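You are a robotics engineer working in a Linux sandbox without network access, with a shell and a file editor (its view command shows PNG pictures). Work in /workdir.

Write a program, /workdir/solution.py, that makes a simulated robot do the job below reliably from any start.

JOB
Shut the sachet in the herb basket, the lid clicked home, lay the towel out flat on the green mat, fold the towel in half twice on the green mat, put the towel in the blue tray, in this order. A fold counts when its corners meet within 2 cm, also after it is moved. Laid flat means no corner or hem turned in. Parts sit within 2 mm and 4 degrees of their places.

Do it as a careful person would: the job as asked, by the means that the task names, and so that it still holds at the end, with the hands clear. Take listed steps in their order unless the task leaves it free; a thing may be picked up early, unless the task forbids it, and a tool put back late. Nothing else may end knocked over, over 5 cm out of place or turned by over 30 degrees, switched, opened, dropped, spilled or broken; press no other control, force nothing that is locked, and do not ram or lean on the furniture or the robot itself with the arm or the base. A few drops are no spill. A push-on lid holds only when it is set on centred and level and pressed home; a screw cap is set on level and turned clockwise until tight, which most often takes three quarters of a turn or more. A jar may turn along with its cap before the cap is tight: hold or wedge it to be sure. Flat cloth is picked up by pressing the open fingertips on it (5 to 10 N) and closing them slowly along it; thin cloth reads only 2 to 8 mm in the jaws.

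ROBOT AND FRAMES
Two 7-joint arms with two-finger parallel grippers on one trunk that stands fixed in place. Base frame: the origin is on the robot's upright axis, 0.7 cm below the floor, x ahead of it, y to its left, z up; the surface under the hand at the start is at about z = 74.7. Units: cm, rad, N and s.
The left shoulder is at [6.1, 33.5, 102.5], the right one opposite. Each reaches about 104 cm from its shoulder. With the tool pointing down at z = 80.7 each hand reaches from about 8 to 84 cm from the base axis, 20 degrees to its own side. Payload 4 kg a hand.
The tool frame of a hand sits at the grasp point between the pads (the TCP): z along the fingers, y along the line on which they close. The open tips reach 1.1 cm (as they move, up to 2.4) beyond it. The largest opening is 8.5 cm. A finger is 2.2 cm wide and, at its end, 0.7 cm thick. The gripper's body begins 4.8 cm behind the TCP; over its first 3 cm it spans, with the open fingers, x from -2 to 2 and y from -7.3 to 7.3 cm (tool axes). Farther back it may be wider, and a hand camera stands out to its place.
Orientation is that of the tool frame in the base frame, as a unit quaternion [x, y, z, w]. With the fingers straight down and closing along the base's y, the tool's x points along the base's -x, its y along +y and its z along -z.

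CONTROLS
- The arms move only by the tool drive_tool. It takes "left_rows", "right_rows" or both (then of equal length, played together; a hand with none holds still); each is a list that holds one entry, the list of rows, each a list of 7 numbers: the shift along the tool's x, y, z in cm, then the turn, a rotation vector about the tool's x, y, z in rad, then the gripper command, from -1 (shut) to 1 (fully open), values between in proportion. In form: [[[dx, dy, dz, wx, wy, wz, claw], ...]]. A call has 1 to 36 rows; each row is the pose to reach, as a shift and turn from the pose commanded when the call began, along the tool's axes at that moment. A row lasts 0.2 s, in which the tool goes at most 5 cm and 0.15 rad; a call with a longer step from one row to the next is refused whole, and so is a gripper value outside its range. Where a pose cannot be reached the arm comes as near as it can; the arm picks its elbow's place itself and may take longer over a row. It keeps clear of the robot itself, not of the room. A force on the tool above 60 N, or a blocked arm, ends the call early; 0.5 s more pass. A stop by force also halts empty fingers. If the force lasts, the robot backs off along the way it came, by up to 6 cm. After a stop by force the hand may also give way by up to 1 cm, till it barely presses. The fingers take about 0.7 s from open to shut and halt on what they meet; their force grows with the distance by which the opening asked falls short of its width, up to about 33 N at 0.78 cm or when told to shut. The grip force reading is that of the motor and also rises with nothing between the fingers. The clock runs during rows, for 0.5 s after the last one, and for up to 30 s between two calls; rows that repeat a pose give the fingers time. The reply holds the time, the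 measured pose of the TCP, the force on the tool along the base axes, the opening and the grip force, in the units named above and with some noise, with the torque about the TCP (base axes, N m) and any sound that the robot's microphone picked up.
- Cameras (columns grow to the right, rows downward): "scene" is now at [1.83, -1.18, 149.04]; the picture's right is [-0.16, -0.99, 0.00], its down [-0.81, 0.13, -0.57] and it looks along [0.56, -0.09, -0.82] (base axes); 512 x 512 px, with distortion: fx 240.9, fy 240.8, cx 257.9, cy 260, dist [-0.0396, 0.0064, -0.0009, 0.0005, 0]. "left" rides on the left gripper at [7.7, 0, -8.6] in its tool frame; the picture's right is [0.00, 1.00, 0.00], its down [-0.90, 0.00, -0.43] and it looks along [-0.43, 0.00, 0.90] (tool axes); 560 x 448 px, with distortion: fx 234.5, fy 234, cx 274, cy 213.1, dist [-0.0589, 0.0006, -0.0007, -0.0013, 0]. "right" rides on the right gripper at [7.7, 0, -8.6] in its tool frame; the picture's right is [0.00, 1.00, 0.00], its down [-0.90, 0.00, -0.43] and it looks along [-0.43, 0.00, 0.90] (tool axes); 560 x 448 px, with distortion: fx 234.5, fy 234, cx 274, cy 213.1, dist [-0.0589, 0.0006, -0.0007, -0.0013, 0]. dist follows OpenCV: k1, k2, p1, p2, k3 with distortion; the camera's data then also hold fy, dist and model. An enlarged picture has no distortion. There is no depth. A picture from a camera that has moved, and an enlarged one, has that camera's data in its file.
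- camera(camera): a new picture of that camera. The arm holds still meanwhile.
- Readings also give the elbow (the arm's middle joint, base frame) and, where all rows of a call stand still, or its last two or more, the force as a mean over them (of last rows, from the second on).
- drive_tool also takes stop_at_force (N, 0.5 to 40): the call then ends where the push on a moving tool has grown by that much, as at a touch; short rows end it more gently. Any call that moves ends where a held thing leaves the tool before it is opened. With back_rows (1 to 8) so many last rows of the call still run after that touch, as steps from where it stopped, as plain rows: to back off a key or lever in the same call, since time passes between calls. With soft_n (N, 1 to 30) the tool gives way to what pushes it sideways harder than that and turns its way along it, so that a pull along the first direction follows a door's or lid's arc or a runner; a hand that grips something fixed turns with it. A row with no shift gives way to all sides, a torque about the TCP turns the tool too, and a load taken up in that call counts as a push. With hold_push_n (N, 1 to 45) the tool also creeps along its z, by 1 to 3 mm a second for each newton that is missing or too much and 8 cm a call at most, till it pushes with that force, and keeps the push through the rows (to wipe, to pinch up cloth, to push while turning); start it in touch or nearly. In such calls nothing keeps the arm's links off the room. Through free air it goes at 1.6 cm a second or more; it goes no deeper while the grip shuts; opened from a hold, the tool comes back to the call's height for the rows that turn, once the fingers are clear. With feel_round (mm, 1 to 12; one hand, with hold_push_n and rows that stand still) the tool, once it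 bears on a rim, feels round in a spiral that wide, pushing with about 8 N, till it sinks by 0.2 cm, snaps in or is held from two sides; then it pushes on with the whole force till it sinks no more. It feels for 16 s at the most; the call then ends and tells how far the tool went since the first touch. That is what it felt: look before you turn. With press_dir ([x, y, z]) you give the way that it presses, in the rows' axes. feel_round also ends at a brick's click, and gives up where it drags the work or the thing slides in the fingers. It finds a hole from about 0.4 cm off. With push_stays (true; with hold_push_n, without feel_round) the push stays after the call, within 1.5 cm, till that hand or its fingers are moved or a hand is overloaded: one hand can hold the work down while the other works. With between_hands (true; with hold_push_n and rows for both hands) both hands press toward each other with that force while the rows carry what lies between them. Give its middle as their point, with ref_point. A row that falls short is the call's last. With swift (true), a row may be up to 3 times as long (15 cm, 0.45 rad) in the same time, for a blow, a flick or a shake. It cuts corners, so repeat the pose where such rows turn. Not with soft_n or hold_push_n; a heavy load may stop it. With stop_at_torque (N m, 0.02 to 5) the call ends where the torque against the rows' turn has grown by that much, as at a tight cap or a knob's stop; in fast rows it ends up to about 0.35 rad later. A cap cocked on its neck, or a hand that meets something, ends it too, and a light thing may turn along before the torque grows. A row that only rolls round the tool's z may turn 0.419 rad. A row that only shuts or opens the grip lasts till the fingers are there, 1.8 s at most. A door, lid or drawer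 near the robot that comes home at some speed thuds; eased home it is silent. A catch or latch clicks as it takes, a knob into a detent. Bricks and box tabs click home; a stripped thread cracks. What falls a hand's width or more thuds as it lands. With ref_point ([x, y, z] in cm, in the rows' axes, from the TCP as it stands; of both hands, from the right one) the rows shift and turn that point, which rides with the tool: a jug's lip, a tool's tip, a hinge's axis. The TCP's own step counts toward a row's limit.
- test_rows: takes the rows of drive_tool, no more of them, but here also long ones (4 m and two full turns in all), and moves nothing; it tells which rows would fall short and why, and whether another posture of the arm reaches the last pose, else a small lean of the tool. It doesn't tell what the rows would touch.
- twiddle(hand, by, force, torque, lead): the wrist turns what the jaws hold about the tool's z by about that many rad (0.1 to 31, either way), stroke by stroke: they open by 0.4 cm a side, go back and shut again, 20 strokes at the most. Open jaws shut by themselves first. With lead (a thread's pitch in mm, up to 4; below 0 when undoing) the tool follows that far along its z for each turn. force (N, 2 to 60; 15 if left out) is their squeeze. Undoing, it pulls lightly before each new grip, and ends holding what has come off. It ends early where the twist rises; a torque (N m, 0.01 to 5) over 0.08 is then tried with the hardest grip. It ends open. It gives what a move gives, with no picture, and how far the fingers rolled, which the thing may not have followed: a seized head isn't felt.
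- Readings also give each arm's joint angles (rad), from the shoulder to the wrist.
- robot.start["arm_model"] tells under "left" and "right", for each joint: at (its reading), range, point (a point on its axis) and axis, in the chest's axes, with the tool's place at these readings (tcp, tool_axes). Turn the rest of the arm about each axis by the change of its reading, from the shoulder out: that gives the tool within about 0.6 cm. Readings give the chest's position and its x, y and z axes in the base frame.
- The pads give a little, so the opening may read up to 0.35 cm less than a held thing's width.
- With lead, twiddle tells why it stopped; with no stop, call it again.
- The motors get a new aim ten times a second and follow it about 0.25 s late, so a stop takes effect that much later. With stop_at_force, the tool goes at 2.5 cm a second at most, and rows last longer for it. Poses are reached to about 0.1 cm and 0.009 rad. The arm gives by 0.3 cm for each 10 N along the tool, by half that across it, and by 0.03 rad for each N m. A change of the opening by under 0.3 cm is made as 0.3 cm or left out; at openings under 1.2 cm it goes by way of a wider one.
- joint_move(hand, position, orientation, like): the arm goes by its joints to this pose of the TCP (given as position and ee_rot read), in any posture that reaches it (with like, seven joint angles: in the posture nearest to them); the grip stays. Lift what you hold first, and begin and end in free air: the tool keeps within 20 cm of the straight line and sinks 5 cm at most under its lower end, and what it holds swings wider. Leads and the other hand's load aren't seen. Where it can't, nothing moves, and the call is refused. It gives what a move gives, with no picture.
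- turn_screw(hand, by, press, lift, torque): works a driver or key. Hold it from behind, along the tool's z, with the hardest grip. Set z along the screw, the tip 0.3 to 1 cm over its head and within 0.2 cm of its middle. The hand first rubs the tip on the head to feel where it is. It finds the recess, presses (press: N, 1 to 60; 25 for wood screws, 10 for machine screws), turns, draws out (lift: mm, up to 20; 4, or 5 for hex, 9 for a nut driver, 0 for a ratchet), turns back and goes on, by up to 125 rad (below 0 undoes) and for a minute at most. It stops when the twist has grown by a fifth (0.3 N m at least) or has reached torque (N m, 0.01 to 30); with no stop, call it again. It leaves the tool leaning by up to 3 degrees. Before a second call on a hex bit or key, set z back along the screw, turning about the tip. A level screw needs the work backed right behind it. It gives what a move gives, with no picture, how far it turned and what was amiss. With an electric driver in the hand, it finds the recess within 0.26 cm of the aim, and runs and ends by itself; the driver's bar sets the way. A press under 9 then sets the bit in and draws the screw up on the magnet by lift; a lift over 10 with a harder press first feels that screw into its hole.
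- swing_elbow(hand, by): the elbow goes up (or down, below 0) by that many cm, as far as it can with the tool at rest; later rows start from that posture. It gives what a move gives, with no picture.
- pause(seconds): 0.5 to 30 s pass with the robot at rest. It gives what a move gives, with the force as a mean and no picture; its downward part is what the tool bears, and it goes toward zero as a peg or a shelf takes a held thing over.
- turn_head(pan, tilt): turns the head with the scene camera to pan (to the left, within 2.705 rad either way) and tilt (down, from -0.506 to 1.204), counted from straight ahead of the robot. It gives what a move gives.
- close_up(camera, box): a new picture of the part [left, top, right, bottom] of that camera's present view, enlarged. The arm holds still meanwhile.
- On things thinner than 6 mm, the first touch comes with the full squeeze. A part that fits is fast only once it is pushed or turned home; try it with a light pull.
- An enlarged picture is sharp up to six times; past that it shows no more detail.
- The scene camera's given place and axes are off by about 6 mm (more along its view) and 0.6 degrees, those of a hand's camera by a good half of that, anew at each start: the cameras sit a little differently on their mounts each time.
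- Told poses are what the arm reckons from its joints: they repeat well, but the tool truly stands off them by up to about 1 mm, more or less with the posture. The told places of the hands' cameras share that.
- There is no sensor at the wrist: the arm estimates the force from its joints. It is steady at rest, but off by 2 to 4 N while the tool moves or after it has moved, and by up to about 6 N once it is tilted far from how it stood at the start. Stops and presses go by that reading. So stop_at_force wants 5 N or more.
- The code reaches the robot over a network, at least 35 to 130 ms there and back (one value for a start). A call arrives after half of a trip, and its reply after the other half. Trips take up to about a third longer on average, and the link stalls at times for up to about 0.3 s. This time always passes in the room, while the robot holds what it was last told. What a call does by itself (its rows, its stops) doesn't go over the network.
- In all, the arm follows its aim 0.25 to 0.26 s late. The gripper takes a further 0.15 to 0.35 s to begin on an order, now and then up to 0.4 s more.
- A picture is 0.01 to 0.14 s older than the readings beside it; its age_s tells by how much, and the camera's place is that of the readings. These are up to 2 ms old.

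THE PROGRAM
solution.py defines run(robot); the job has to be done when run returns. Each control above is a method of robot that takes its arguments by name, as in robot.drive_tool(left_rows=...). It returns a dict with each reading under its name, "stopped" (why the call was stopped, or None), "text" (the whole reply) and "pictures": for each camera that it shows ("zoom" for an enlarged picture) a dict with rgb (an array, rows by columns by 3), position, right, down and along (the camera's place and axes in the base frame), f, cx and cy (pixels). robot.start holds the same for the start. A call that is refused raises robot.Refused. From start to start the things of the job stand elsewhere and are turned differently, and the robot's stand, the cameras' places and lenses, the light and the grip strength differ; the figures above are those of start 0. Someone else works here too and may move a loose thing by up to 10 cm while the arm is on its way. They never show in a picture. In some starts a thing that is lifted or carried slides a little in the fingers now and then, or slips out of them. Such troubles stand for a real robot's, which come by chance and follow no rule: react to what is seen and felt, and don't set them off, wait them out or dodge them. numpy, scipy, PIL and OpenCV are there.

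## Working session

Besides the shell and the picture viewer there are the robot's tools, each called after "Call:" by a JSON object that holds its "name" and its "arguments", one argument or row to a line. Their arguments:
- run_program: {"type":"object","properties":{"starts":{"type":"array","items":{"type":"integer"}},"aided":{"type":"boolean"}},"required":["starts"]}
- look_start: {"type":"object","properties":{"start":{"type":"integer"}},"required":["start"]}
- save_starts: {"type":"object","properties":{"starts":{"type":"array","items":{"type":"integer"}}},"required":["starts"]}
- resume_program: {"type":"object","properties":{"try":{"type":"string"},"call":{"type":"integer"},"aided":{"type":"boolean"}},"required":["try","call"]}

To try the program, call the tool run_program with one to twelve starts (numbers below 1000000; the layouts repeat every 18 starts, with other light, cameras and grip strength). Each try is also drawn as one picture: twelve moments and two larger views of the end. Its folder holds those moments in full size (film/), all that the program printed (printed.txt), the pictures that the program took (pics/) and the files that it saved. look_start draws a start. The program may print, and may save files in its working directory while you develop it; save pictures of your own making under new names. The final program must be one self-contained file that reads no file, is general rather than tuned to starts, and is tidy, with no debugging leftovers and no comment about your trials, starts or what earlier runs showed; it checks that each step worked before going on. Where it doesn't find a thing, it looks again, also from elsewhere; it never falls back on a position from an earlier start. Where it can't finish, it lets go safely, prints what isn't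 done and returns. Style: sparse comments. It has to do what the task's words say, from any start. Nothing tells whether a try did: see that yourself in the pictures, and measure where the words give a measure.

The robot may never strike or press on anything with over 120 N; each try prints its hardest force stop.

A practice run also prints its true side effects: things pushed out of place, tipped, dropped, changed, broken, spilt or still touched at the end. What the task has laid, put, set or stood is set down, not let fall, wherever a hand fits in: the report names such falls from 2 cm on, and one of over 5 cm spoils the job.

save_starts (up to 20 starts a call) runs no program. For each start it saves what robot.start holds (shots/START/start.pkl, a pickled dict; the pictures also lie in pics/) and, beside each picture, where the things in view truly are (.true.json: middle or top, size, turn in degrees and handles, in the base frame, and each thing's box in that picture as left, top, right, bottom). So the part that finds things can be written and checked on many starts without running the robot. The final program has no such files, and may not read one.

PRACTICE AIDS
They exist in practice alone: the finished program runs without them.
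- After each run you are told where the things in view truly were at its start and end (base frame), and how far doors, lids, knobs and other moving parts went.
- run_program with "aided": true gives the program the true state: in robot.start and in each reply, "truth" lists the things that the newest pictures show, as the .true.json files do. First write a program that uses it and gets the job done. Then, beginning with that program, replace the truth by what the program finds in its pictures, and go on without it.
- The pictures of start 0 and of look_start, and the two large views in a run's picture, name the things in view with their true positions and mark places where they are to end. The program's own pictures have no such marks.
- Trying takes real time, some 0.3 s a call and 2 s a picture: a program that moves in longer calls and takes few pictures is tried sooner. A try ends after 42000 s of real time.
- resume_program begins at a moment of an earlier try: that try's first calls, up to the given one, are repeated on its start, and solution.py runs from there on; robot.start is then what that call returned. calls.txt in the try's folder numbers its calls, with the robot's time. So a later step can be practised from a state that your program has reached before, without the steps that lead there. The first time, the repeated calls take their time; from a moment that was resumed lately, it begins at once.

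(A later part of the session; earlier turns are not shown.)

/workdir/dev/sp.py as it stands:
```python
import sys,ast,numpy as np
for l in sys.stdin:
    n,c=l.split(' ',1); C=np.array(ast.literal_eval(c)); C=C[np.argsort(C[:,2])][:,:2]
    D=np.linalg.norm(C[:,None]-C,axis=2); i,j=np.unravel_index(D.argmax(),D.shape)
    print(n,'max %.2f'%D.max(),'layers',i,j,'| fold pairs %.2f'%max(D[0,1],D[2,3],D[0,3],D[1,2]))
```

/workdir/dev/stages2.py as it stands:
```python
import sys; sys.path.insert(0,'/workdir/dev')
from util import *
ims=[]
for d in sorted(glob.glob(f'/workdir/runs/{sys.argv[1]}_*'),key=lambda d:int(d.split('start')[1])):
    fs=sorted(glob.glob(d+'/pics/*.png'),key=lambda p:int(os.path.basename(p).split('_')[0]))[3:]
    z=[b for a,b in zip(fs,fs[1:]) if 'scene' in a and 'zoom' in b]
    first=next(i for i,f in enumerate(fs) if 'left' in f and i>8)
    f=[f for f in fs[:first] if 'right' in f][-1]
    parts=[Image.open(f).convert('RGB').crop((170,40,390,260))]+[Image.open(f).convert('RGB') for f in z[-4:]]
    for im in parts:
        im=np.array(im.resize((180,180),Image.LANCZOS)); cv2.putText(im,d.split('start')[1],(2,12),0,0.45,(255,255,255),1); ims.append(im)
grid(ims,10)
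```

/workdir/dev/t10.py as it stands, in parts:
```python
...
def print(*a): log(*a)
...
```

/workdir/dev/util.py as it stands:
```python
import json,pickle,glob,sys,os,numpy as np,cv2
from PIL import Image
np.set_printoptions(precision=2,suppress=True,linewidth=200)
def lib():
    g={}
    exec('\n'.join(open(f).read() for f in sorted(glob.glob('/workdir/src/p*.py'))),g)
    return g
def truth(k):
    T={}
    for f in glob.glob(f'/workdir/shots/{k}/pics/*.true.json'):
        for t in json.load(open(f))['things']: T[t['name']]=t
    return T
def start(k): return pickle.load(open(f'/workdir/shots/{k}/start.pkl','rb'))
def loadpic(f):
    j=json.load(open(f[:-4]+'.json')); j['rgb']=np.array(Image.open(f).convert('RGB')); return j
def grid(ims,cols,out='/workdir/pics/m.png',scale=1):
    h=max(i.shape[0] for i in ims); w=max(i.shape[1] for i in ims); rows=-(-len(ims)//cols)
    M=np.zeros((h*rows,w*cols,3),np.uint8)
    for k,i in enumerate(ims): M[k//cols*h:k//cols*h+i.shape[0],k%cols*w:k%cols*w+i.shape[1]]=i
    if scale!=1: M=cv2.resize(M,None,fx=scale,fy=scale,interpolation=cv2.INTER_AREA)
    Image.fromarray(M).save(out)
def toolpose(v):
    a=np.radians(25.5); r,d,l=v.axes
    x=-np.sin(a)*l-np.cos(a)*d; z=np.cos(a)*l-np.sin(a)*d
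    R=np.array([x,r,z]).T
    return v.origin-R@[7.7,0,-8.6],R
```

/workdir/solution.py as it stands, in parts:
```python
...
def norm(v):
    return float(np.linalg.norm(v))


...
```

View /workdir/pics/m.png

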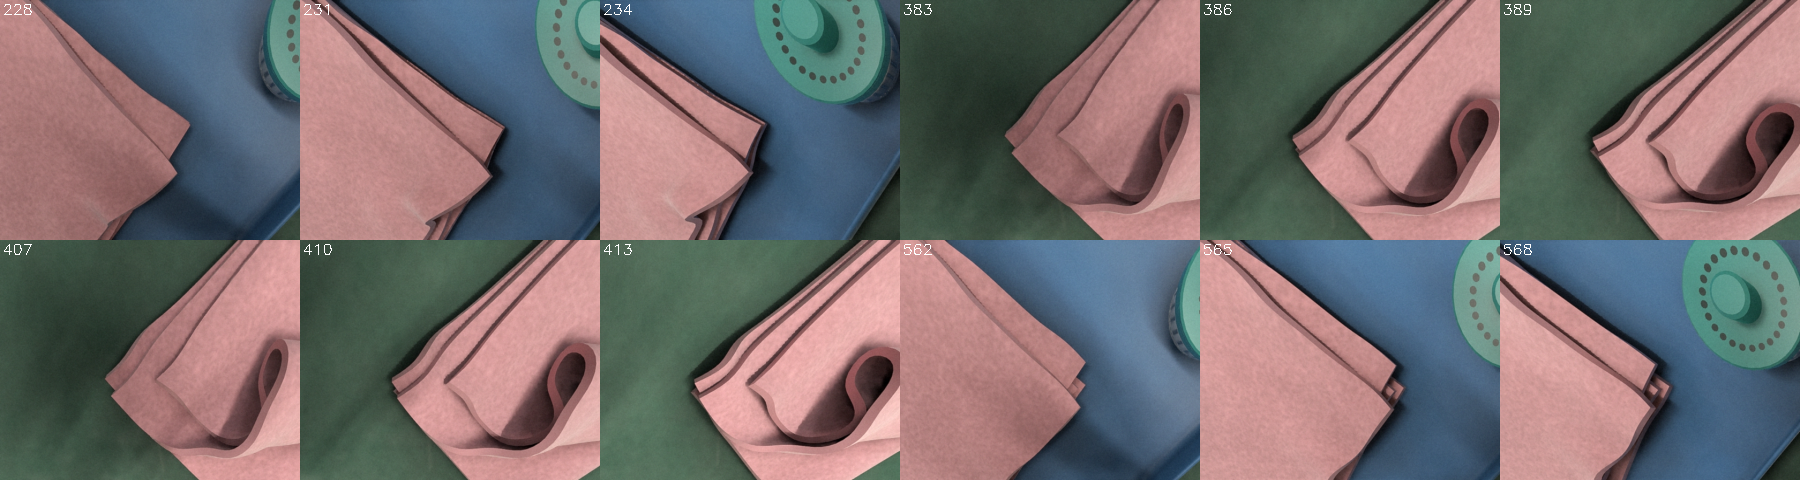

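Call:
{"name": "run_program", "arguments": {
  "starts": [4011,4012,4013,4014,4015,4016,4017,4018,4019,4020,4021,4022]
}}

```text
start 4011: the program ran to its end; ended at 382 s after 225 calls; force stops 0; side effects: none; picture: runs/085_start4011/film.png
truly, at the start (base frame, cm): herb sachet middle [35.4, -50.6, 76.2], turned 122.0 degrees; basket lid middle [39.7, -57.1, 76.0], turned 122.0 degrees; towel middle [50.2, 9.6, 76.3], its own corners [[61.2, 8.2, 74.5], [55.7, 1.6, 74.5], [52.6, 2.2, 75.8], [49.3, 23.2, 74.5]], 27% lying open; green mat top [62.4, -17.6, 74.2], turned -92.0 degrees; return tray top [46.6, -44.0, 74.6], turned 122.0 degrees; blue tray middle [46.6, -44.0, 76.0], turned 122.0 degrees; herb basket middle [31.3, -44.4, 76.8], turned 122.0 degrees
truly, at the end (base frame, cm): basket lid middle [31.4, -44.4, 79.6], turned 122.0 degrees; towel middle [50.9, -43.6, 75.8], its own corners [[40.0, -43.5, 77.0], [38.9, -43.5, 76.0], [38.8, -43.0, 75.0], [40.4, -42.7, 74.9]], 26% lying open; green mat top [62.4, -17.6, 74.2], turned -92.0 degrees; return tray top [46.6, -44.0, 74.6], turned 122.0 degrees; herb basket middle [31.4, -44.4, 76.8], turned 122.0 degrees; blue tray middle [46.6, -44.0, 76.0], turned 122.0 degrees
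the towel's corners don't meet; trying again

start 4012: the program ran to its end; ended at 622 s after 350 calls; force stops 0; side effects: none; picture: runs/085_start4012/film.png
truly, at the start (base frame, cm): herb sachet middle [72.4, -42.7, 75.4], turned -99.0 degrees; basket lid middle [73.4, -34.9, 75.1], turned -99.0 degrees; towel middle [41.6, 22.2, 75.6], its own corners [[52.9, 23.0, 74.2], [48.4, 14.9, 73.7], [45.6, 15.9, 75.3], [39.1, 34.5, 74.0]], 26% lying open; green mat top [68.4, -7.0, 73.4], turned -81.0 degrees; return tray top [59.6, -40.4, 73.8], turned -99.0 degrees; blue tray middle [59.6, -40.4, 75.1], turned -99.0 degrees; herb basket middle [71.5, -50.0, 76.0], turned -99.0 degrees
truly, at the end (base frame, cm): basket lid middle [72.4, -50.1, 78.7], turned -98.0 degrees; towel middle [56.9, -37.6, 75.0], its own corners [[64.8, -45.4, 74.1], [66.0, -44.5, 74.3], [65.8, -45.1, 74.9], [65.9, -45.5, 75.9]], 26% lying open; green mat top [68.4, -7.0, 73.4], turned -81.0 degrees; return tray top [59.7, -40.4, 73.8], turned -99.0 degrees; blue tray middle [59.7, -40.4, 75.1], turned -99.0 degrees
the fingers missed a layer of the towel; trying again

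start 4013: the program ran to its end; ended at 519 s after 269 calls; force stops 0; side effects: none; picture: runs/085_start4013/film.png
truly, at the start (base frame, cm): herb sachet middle [58.0, -36.5, 76.7], turned -94.0 degrees; basket lid middle [58.3, -28.7, 76.5], turned -94.0 degrees; towel middle [49.4, 24.0, 76.9], its own corners [[59.6, 21.3, 75.0], [54.1, 15.3, 75.0], [52.5, 17.2, 78.2], [48.8, 38.1, 75.0]], 27% lying open; green mat top [65.0, -9.7, 74.7], turned -94.0 degrees; return tray top [45.0, -35.3, 75.1], turned -94.0 degrees; blue tray middle [45.0, -35.3, 76.5], turned -94.0 degrees; herb basket middle [57.6, -43.9, 77.3], turned -94.0 degrees
truly, at the end (base frame, cm): basket lid middle [57.9, -44.1, 80.1], turned -94.0 degrees; towel middle [41.6, -33.1, 76.3], its own corners [[51.1, -39.8, 76.4], [50.7, -40.2, 77.3], [49.8, -40.2, 75.4], [51.1, -40.1, 75.8]], 26% lying open; green mat top [65.0, -9.7, 74.7], turned -94.0 degrees; return tray top [45.0, -35.3, 75.1], turned -94.0 degrees; blue tray middle [45.0, -35.3, 76.5], turned -94.0 degrees; herb basket middle [57.9, -44.1, 77.3], turned -94.0 degrees
the towel isn't in the fingers; trying again

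start 4014: the program ran to its end; ended at 697 s after 401 calls; force stops 0; side effects: none; picture: runs/085_start4014/film.png
truly, at the start (base frame, cm): herb sachet middle [60.9, -36.9, 75.5], turned -93.0 degrees; basket lid middle [61.1, -29.1, 75.2], turned -93.0 degrees; towel middle [52.4, 12.3, 75.9], its own corners [[62.6, 17.8, 76.5], [58.8, 6.2, 73.8], [58.5, 8.3, 74.4], [40.7, 23.3, 73.8]], 26% lying open; green mat top [67.2, -9.8, 73.5], turned -93.0 degrees; return tray top [48.0, -36.0, 73.9], turned -93.0 degrees; blue tray middle [48.0, -36.0, 75.2], turned -93.0 degrees; herb basket middle [60.8, -44.3, 76.1], turned -93.0 degrees
truly, at the end (base frame, cm): basket lid middle [61.4, -44.5, 78.8], turned -92.0 degrees; towel middle [44.2, -33.6, 75.1], its own corners [[52.4, -40.9, 74.2], [53.8, -40.5, 74.3], [53.4, -40.2, 75.2], [53.1, -41.3, 75.8]], 26% lying open; green mat top [67.2, -9.8, 73.5], turned -93.0 degrees; return tray top [48.0, -36.0, 73.9], turned -93.0 degrees; blue tray middle [48.0, -36.0, 75.2], turned -93.0 degrees; herb basket middle [61.4, -44.5, 76.1], turned -88.0 degrees
the towel's corners don't meet; trying again
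the towel's corners don't meet; trying again

start 4015: the program ran to its end; ended at 488 s after 252 calls; force stops 0; side effects: none; picture: runs/085_start4015/film.png
truly, at the start (base frame, cm): herb sachet middle [33.9, -28.2, 75.7], turned 101.0 degrees; basket lid middle [35.7, -35.8, 75.4], turned 101.0 degrees; towel middle [43.0, 25.1, 75.8], its own corners [[53.8, 22.5, 74.1], [47.9, 16.4, 74.0], [45.1, 18.1, 75.5], [43.7, 36.5, 74.0]], 27% lying open; green mat top [61.9, -2.5, 73.7], turned -92.0 degrees; return tray top [46.7, -25.9, 74.1], turned 101.0 degrees; blue tray middle [46.7, -25.9, 75.4], turned 101.0 degrees; herb basket middle [32.3, -21.0, 76.3], turned 101.0 degrees
truly, at the end (base frame, cm): basket lid middle [32.2, -20.9, 79.0], turned 104.0 degrees; towel middle [50.5, -26.8, 75.3], its own corners [[40.1, -22.8, 74.3], [39.1, -23.0, 74.9], [39.5, -22.7, 75.5], [39.8, -22.7, 76.3]], 26% lying open; green mat top [61.9, -2.5, 73.7], turned -92.0 degrees; return tray top [46.7, -25.9, 74.1], turned 101.0 degrees; herb basket middle [32.2, -20.9, 76.3], turned 102.0 degrees; blue tray middle [46.7, -25.9, 75.4], turned 101.0 degrees; pump head middle [54.6, -80.0, 80.5], turned -92.0 degrees

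start 4016: the program ran to its end; ended at 410 s after 232 calls; force stops 0; side effects: none; picture: runs/085_start4016/film.png
truly, at the start (base frame, cm): herb sachet middle [55.7, -39.2, 75.0], turned -91.0 degrees; basket lid middle [55.6, -31.4, 74.8], turned -91.0 degrees; towel middle [41.4, 19.9, 75.2], its own corners [[53.0, 18.3, 73.4], [46.6, 11.0, 73.3], [43.9, 13.1, 75.9], [40.5, 34.1, 73.3]], 27% lying open; green mat top [61.2, -12.0, 73.0], turned -91.0 degrees; return tray top [42.7, -38.6, 73.4], turned -91.0 degrees; blue tray middle [42.7, -38.6, 74.8], turned -91.0 degrees; herb basket middle [55.7, -46.6, 75.6], turned -91.0 degrees
truly, at the end (base frame, cm): basket lid middle [55.9, -46.7, 78.4], turned -92.0 degrees; towel middle [39.4, -36.9, 74.6], its own corners [[49.3, -43.5, 74.0], [48.2, -43.7, 73.7], [47.8, -43.7, 75.9], [49.4, -43.3, 74.6]], 26% lying open; green mat top [61.2, -12.0, 73.0], turned -91.0 degrees; return tray top [42.7, -38.7, 73.4], turned -91.0 degrees; blue tray middle [42.7, -38.7, 74.8], turned -91.0 degrees; herb basket middle [55.9, -46.7, 75.6], turned -91.0 degrees

start 4017: the program ran to its end; ended at 372 s after 209 calls; force stops 0; side effects: none; picture: runs/085_start4017/film.png
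truly, at the start (base frame, cm): herb sachet middle [73.7, -30.9, 76.7], turned -76.0 degrees; basket lid middle [71.6, -23.4, 76.4], turned -76.0 degrees; towel middle [51.8, 21.3, 76.8], its own corners [[63.2, 22.2, 75.0], [58.4, 14.3, 75.0], [55.8, 15.3, 76.6], [49.5, 33.4, 74.9]], 27% lying open; green mat top [71.9, -3.2, 74.7], turned -76.0 degrees; return tray top [61.0, -33.8, 75.1], turned -76.0 degrees
truly, at the end (base frame, cm): basket lid middle [76.7, -37.9, 80.0], turned -76.0 degrees; towel middle [57.2, -30.8, 76.2], its own corners [[46.5, -26.4, 77.3], [46.0, -26.4, 76.3], [46.1, -26.5, 75.7], [47.1, -26.6, 75.3]], 26% lying open; green mat top [71.9, -3.2, 74.7], turned -76.0 degrees; return tray top [61.1, -33.8, 75.1], turned -76.0 degrees; blue tray middle [61.1, -33.8, 76.4], turned -76.0 degrees

start 4018: the program ran to its end; ended at 465 s after 253 calls; force stops 0; side effects: none; picture: runs/085_start4018/film.png
truly, at the start (base frame, cm): herb sachet middle [60.4, -33.5, 75.2], turned -103.0 degrees; basket lid middle [62.0, -25.9, 74.9], turned -103.0 degrees; towel middle [59.0, 21.9, 75.5], its own corners [[70.1, 23.7, 75.5], [65.3, 14.4, 73.5], [65.2, 15.7, 74.0], [53.0, 33.9, 73.5]], 25% lying open; green mat top [71.5, -8.1, 73.2], turned -103.0 degrees; return tray top [47.8, -30.3, 73.6], turned -103.0 degrees; blue tray middle [47.8, -30.3, 74.9], turned -103.0 degrees; herb basket middle [58.9, -40.8, 75.8], turned -103.0 degrees
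truly, at the end (base frame, cm): basket lid middle [59.1, -40.8, 78.5], turned -103.0 degrees; towel middle [44.5, -27.1, 74.8], its own corners [[51.0, -36.0, 73.9], [52.6, -35.5, 74.0], [52.7, -35.6, 74.6], [52.7, -35.6, 75.2]], 26% lying open; green mat top [71.5, -8.1, 73.2], turned -103.0 degrees; return tray top [47.8, -30.3, 73.6], turned -103.0 degrees; blue tray middle [47.8, -30.3, 74.9], turned -103.0 degrees; herb basket middle [59.1, -40.8, 75.8], turned -103.0 degrees; knurled nut middle [50.7, -78.8, 82.3], turned -103.0 degrees; pump head middle [49.7, -82.9, 80.0], turned -103.0 degrees

start 4019: the program ran to its end; ended at 788 s after 459 calls; force stops 0; side effects: none; picture: runs/085_start4019/film.png
truly, at the start (base frame, cm): herb sachet middle [65.0, -36.1, 75.3], turned -7.0 degrees; basket lid middle [57.3, -35.3, 75.1], turned -7.0 degrees; towel middle [41.6, 4.1, 75.6], its own corners [[51.3, 8.1, 74.3], [48.9, -1.1, 73.6], [48.0, 0.7, 76.3], [35.2, 16.4, 73.9]], 24% lying open; green mat top [70.6, -17.7, 73.3], turned -76.0 degrees; return tray top [63.2, -48.9, 73.7], turned -7.0 degrees; blue tray middle [63.2, -48.9, 75.1], turned -7.0 degrees; herb basket middle [72.4, -36.8, 75.9], turned -7.0 degrees
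truly, at the end (base frame, cm): basket lid middle [72.8, -36.7, 78.7], turned -7.0 degrees; towel middle [58.6, -50.4, 74.9], its own corners [[51.2, -58.3, 76.5], [51.0, -59.9, 74.3], [50.6, -59.1, 74.2], [51.7, -58.2, 74.0]], 27% lying open; green mat top [70.6, -17.7, 73.3], turned -76.0 degrees; return tray top [63.2, -48.9, 73.7], turned -7.0 degrees; blue tray middle [63.2, -48.9, 75.1], turned -7.0 degrees
the towel's corners don't meet; trying again
the towel's corners don't meet; trying again
a move ended early: stopped in row 8 (left hand): the held thing left the tool; the commanded pose is now the measured one; trying again

start 4020: the program ran to its end; ended at 528 s after 285 calls; force stops 0; side effects: none; picture: runs/085_start4020/film.png
truly, at the start (base frame, cm): herb sachet middle [46.9, -44.9, 77.0], turned 143.0 degrees; basket lid middle [53.3, -49.4, 76.7], turned 143.0 degrees; towel middle [44.7, 14.6, 77.2], its own corners [[56.0, 16.6, 75.3], [50.7, 7.1, 75.3], [49.8, 9.5, 78.4], [41.0, 28.4, 75.3]], 27% lying open; green mat top [67.0, -8.7, 75.0], turned -84.0 degrees; return tray top [54.8, -34.6, 75.4], turned 143.0 degrees; blue tray middle [54.8, -34.6, 76.7], turned 143.0 degrees; herb basket middle [40.8, -40.6, 77.6], turned 143.0 degrees
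truly, at the end (base frame, cm): basket lid middle [41.0, -40.6, 80.4], turned 140.0 degrees; towel middle [58.3, -32.7, 76.6], its own corners [[48.0, -36.6, 75.7], [47.1, -37.7, 75.8], [47.3, -37.5, 76.7], [47.9, -36.8, 77.5]], 26% lying open; green mat top [67.0, -8.7, 75.0], turned -84.0 degrees; return tray top [54.9, -34.6, 75.4], turned 143.0 degrees; herb basket middle [41.0, -40.6, 77.6], turned 143.0 degrees; blue tray middle [54.9, -34.6, 76.7], turned 143.0 degrees
the lid isn't in the fingers; trying again

start 4021: the program ran to its end; ended at 372 s after 217 calls; force stops 0; side effects: none; picture: runs/085_start4021/film.png
truly, at the start (base frame, cm): herb sachet middle [67.3, -38.3, 75.8], turned -97.0 degrees; basket lid middle [68.0, -30.5, 75.5], turned -97.0 degrees; towel middle [52.1, 21.5, 76.0], its own corners [[63.2, 23.1, 74.1], [58.0, 14.1, 74.1], [57.4, 16.6, 78.7], [47.1, 34.4, 74.0]], 26% lying open; green mat top [67.0, -8.7, 73.8], turned -85.0 degrees; return tray top [54.4, -36.5, 74.2], turned -97.0 degrees; blue tray middle [54.4, -36.5, 75.5], turned -97.0 degrees; herb basket middle [66.6, -45.7, 76.4], turned -97.0 degrees
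truly, at the end (base frame, cm): basket lid middle [66.8, -45.8, 79.1], turned -97.0 degrees; towel middle [51.2, -34.6, 75.4], its own corners [[60.3, -42.0, 75.3], [59.5, -41.4, 74.4], [59.8, -41.6, 76.5], [60.9, -40.5, 75.5]], 26% lying open; green mat top [67.0, -8.7, 73.8], turned -85.0 degrees; return tray top [54.4, -36.5, 74.2], turned -97.0 degrees; blue tray middle [54.4, -36.5, 75.5], turned -97.0 degrees; herb basket middle [66.8, -45.8, 76.4], turned -97.0 degrees
the towel isn't in the fingers; trying again

start 4022: the program ran to its end; ended at 496 s after 262 calls; force stops 0; side effects: none; picture: runs/085_start4022/film.png
truly, at the start (base frame, cm): herb sachet middle [67.6, -42.3, 75.3], turned -80.0 degrees; basket lid middle [66.0, -34.7, 75.0], turned -80.0 degrees; towel middle [49.1, 15.5, 75.4], its own corners [[60.3, 15.7, 74.0], [55.6, 8.0, 73.6], [52.5, 8.4, 76.0], [45.9, 29.6, 73.6]], 27% lying open; green mat top [67.6, -14.5, 73.3], turned -80.0 degrees; return tray top [54.8, -44.3, 73.7], turned -80.0 degrees; blue tray middle [54.8, -44.3, 75.0], turned -80.0 degrees; herb basket middle [69.2, -49.5, 75.9], turned -80.0 degrees
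truly, at the end (base frame, cm): basket lid middle [69.9, -49.4, 78.6], turned -72.0 degrees; towel middle [51.9, -40.7, 74.8], its own corners [[41.8, -36.6, 76.2], [41.0, -35.9, 74.9], [41.2, -35.6, 74.4], [41.9, -36.1, 74.0]], 26% lying open; green mat top [67.6, -14.5, 73.3], turned -80.0 degrees; return tray top [54.8, -44.4, 73.7], turned -80.0 degrees; blue tray middle [54.8, -44.4, 75.0], turned -80.0 degrees
```

```bash
cd /workdir; cat > /tmp/c85.txt <<'EOF'
4011 [[40.0, -43.5, 77.0], [38.9, -43.5, 76.0], [38.8, -43.0, 75.0], [40.4, -42.7, 74.9]]
4012 [[64.8, -45.4, 74.1], [66.0, -44.5, 74.3], [65.8, -45.1, 74.9], [65.9, -45.5, 75.9]]
4013 [[51.1, -39.8, 76.4], [50.7, -40.2, 77.3], [49.8, -40.2, 75.4], [51.1, -40.1, 75.8]]
4014 [[52.4, -40.9, 74.2], [53.8, -40.5, 74.3], [53.4, -40.2, 75.2], [53.1, -41.3, 75.8]]
4015 [[40.1, -22.8, 74.3], [39.1, -23.0, 74.9], [39.5, -22.7, 75.5], [39.8, -22.7, 76.3]]
4016 [[49.3, -43.5, 74.0], [48.2, -43.7, 73.7], [47.8, -43.7, 75.9], [49.4, -43.3, 74.6]]
4017 [[46.5, -26.4, 77.3], [46.0, -26.4, 76.3], [46.1, -26.5, 75.7], [47.1, -26.6, 75.3]]
4018 [[51.0, -36.0, 73.9], [52.6, -35.5, 74.0], [52.7, -35.6, 74.6], [52.7, -35.6, 75.2]]
4019 [[51.2, -58.3, 76.5], [51.0, -59.9, 74.3], [50.6, -59.1, 74.2], [51.7, -58.2, 74.0]]
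4020 [[48.0, -36.6, 75.7], [47.1, -37.7, 75.8], [47.3, -37.5, 76.7], [47.9, -36.8, 77.5]]
4021 [[60.3, -42.0, 75.3], [59.5, -41.4, 74.4], [59.8, -41.6, 76.5], [60.9, -40.5, 75.5]]
4022 [[41.8, -36.6, 76.2], [41.0, -35.9, 74.9], [41.2, -35.6, 74.4], [41.9, -36.1, 74.0]]
EOF
python3 dev/sp.py < /tmp/c85.txt; python3 - <<'EOF'
import ast,numpy as np
for l in open('/tmp/c85.txt'):
    n,c=l.split(' ',1); C=np.array(ast.literal_eval(c)); print(n,'3D %.2f'%np.linalg.norm(C[:,None]-C,axis=2).max(),'height %.1f'%np.ptp(C[:,2]))
EOF
python3 dev/stages2.py 085; cat runs/08[45]_*/printed.txt | sed 's/row [0-9]*/row N/' | sort | uniq -c; grep -l "corners don't meet\|missed a layer" runs/08[45]_*/printed.txt; cmp solution.py dev/final_v7.py && echo same; grep -n "truth\|open(" solution.py; ls runs/085_start4022
```

```text
4011 max 1.70 layers 0 2 | fold pairs 1.63
4012 max 1.50 layers 0 1 | fold pairs 1.50
4013 max 1.36 layers 0 2 | fold pairs 1.30
4014 max 1.46 layers 0 1 | fold pairs 1.46
4015 max 1.02 layers 0 1 | fold pairs 1.02
4016 max 1.65 layers 2 3 | fold pairs 1.65
4017 max 1.12 layers 0 2 | fold pairs 1.00
4018 max 1.75 layers 0 2 | fold pairs 1.75
4019 max 1.84 layers 0 2 | fold pairs 1.61
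4020 max 1.42 layers 0 1 | fold pairs 1.42
4021 max 1.66 layers 0 2 | fold pairs 1.62
4022 max 1.17 layers 1 3 | fold pairs 1.06
4011 3D 2.39 height 2.1
4012 3D 2.11 height 1.8
4013 3D 2.10 height 1.9
4014 3D 1.84 height 1.6
4015 3D 2.02 height 2.0
4016 3D 2.43 height 2.2
4017 3D 2.10 height 2.0
4018 3D 2.18 height 1.3
4019 3D 2.73 height 2.5
4020 3D 2.08 height 1.8
4021 3D 2.13 height 2.1
4022 3D 2.26 height 2.2
      2 a move ended early: out of reach; trying again
      3 a move ended early: stopped in row N (left hand): the held thing left the tool; the commanded pose is now the measured one; trying again
      1 the fingers missed a layer of the towel; trying again
      1 the lid didn't click; trying again
      2 the lid isn't in the fingers; trying again
      6 the towel isn't in the fingers; trying again
     12 the towel's corners don't meet; trying again
runs/084_start4001/printed.txt
runs/084_start4002/printed.txt
runs/084_start4008/printed.txt
runs/085_start4011/printed.txt
runs/085_start4012/printed.txt
runs/085_start4014/printed.txt
runs/085_start4019/printed.txt
same
calls.txt
film
film.png
pics
printed.txt
solution.py
```

View /workdir/pics/m.png

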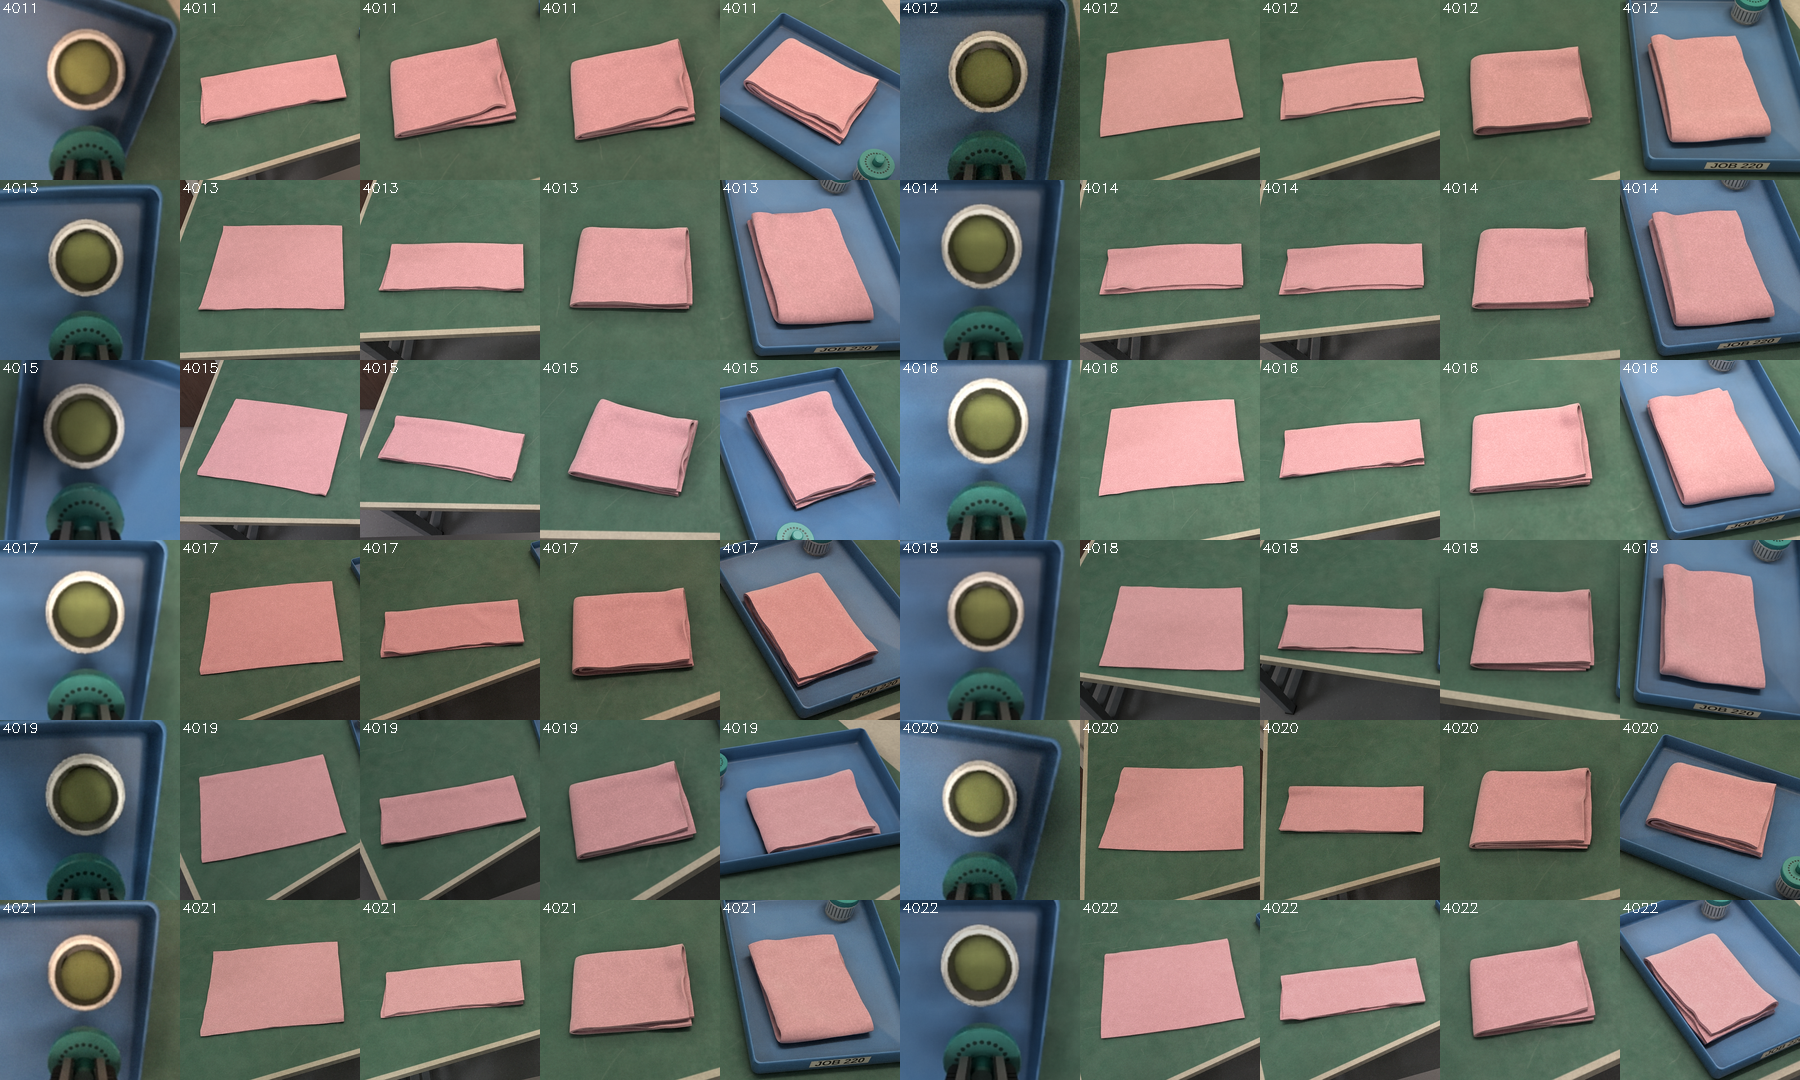

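View /workdir/runs/085_start4022/film.png

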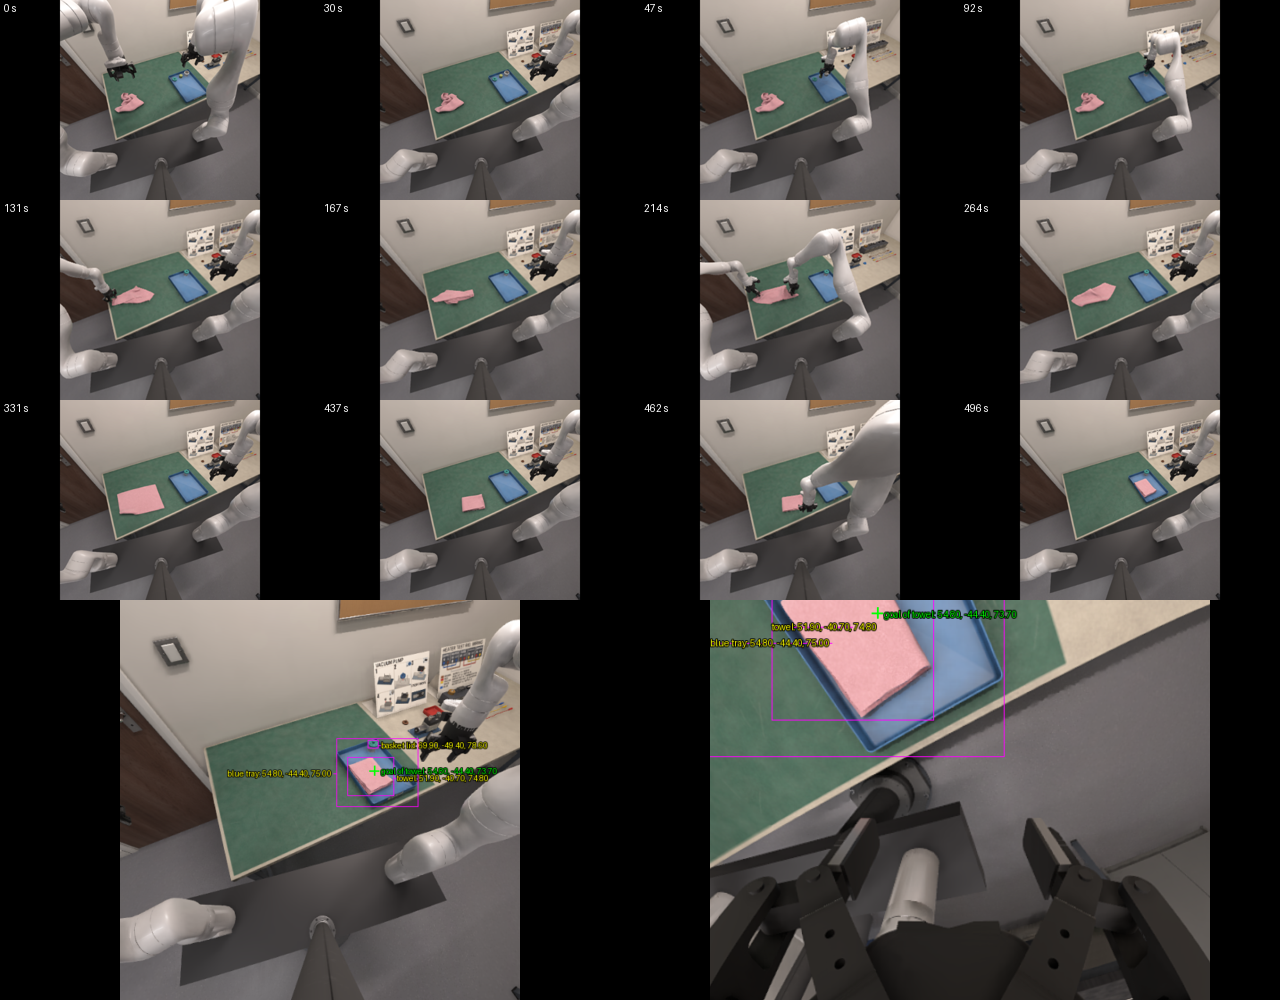

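```bash
cd /workdir; python3 - <<'EOF'
import sys; sys.path.insert(0,'dev')
from util import *
import ast
ims=[]
for r in ('084_start4001','084_start4002','085_start4011','085_start4012','085_start4014','085_start4019'):
    fs=sorted(glob.glob(f'runs/{r}/pics/*.png'),key=lambda p:int(os.path.basename(p).split('_')[0]))[3:]
    z=[b for a,b in zip(fs,fs[1:]) if 'scene' in a and 'zoom' in b][1:]
    for f in z:
        im=np.array(Image.open(f).convert('RGB').resize((110,110),Image.LANCZOS)); cv2.putText(im,r[-4:],(2,12),0,0.4,(255,255,255),1); ims.append(im)
    ims+= [np.zeros((110,110,3),np.uint8)]*(-len(ims)%17)
grid(ims,17)
C84="""[[63.7, -46.3, 76.4], [64.7, -46.0, 75.0], [64.6, -46.1, 74.0], [63.1, -45.7, 73.9]]
[[50.4, -36.5, 74.2], [52.1, -36.3, 74.2], [52.0, -36.5, 75.0], [51.4, -37.1, 75.9]]
[[51.1, -60.0, 75.0], [51.4, -58.7, 76.3], [51.0, -58.8, 74.2], [51.1, -59.3, 74.7]]
[[48.1, -35.7, 78.2], [47.4, -36.6, 76.3], [47.4, -36.2, 75.8], [47.9, -35.2, 75.6]]
[[59.9, -41.2, 75.7], [61.1, -40.9, 75.8], [60.7, -41.3, 76.4], [60.3, -41.8, 77.2]]
[[41.2, -35.9, 73.8], [40.4, -36.7, 74.0], [40.5, -36.5, 74.7], [40.7, -36.5, 75.4]]
[[49.2, -41.8, 76.8], [49.3, -41.9, 75.4], [49.5, -41.2, 75.1], [48.2, -41.0, 75.0]]
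[[42.6, -11.5, 74.2], [41.3, -11.8, 74.6], [41.5, -12.2, 75.2], [41.6, -12.2, 76.0]]
[[46.8, -39.1, 76.5], [47.1, -38.7, 77.5], [46.0, -38.1, 75.6], [46.2, -39.2, 75.7]]
[[48.9, -39.4, 75.0], [48.5, -39.9, 75.7], [47.8, -39.1, 74.0], [49.0, -39.1, 74.1]]
[[42.3, -27.0, 76.5], [42.1, -27.1, 75.5], [43.0, -26.4, 74.8], [43.4, -27.4, 74.4]]
[[33.9, -22.2, 75.9], [33.7, -21.5, 74.7], [34.1, -21.2, 74.2], [34.8, -22.2, 73.8]]""".split('\n')
Cs=[np.array(ast.literal_eval(c)) for c in C84+[l.split(' ',1)[1] for l in open('/tmp/c85.txt')]]
d=np.array([np.linalg.norm(C[:,None]-C,axis=2).max() for C in Cs]); print(d,(d>2).sum(),d.max())
EOF
```

```text
[2.64 2.06 2.14 2.66 1.85 1.78 2.21 2.17 2.28 2.   2.4  2.28 2.39 2.11 2.1  1.84 2.02 2.43 2.1  2.18 2.73 2.08 2.13 2.26] 21 2.7276363393971743
```

View /workdir/pics/m.png

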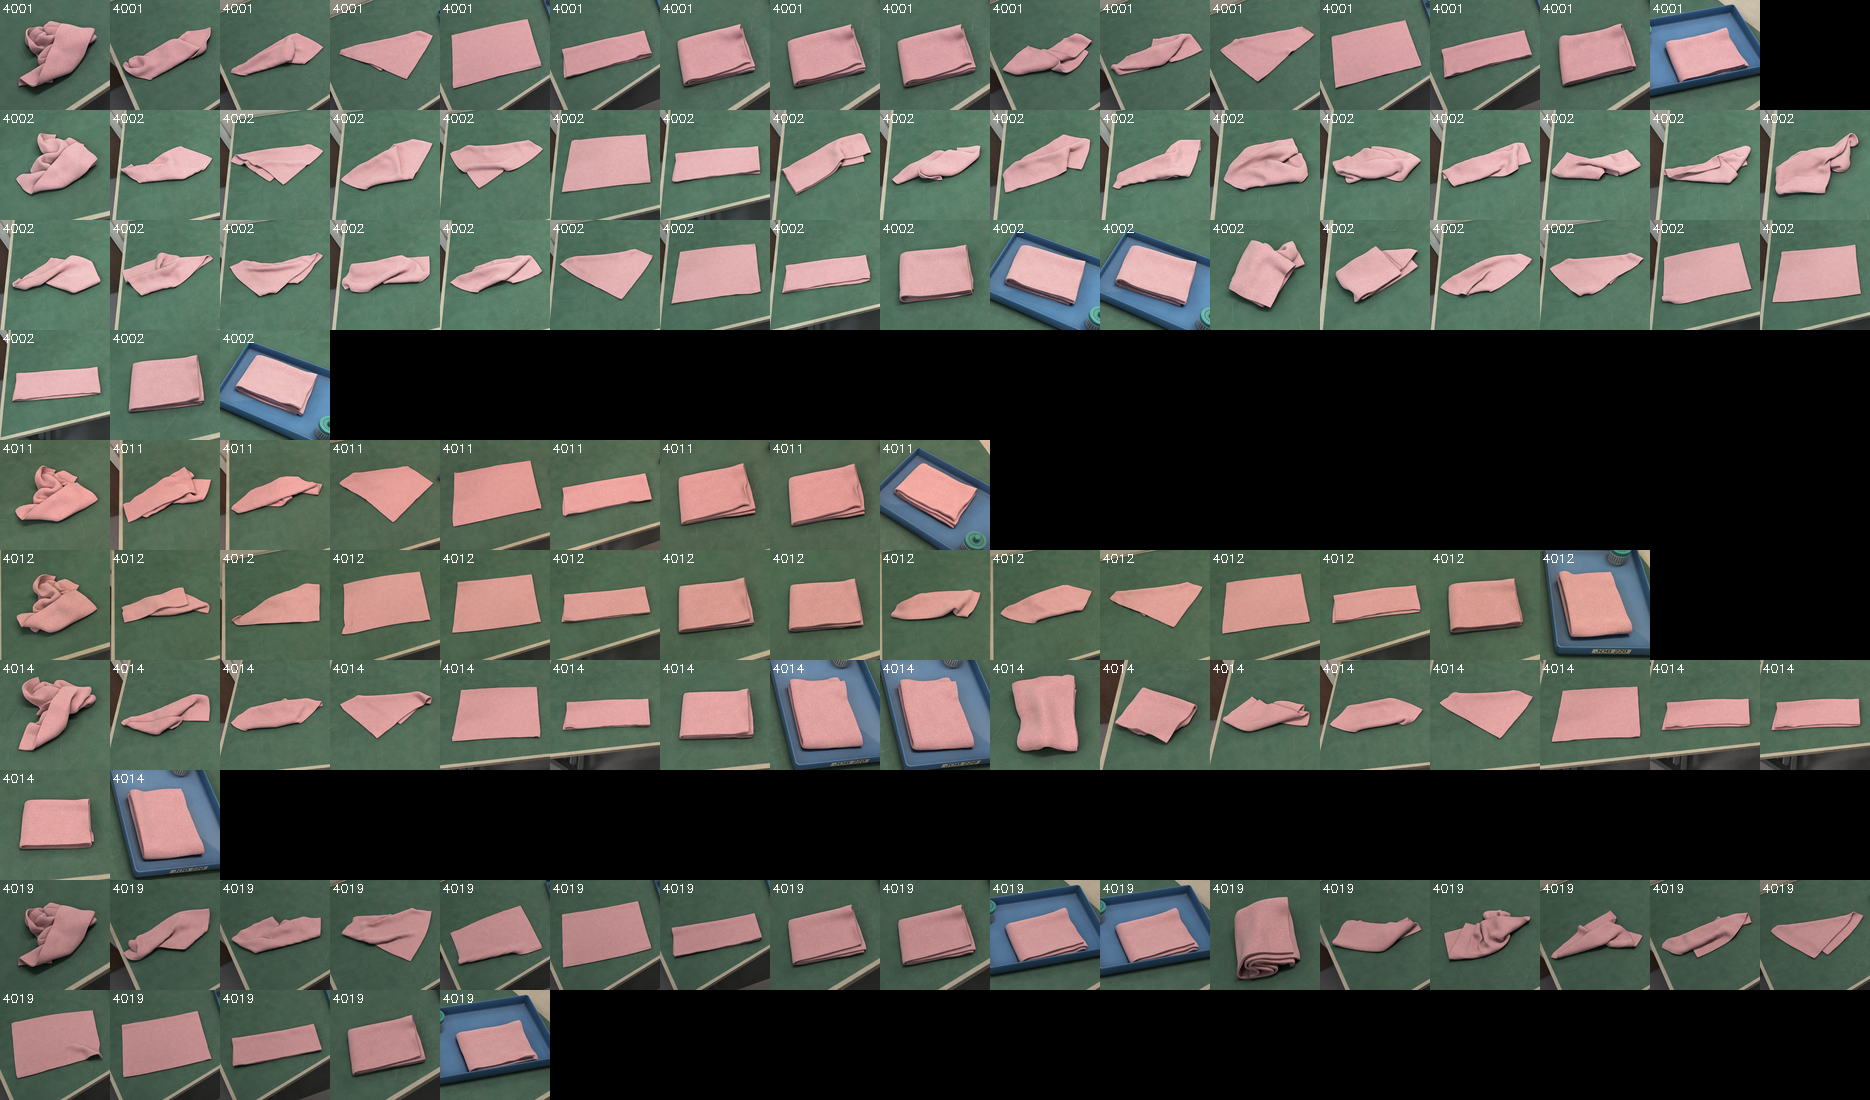

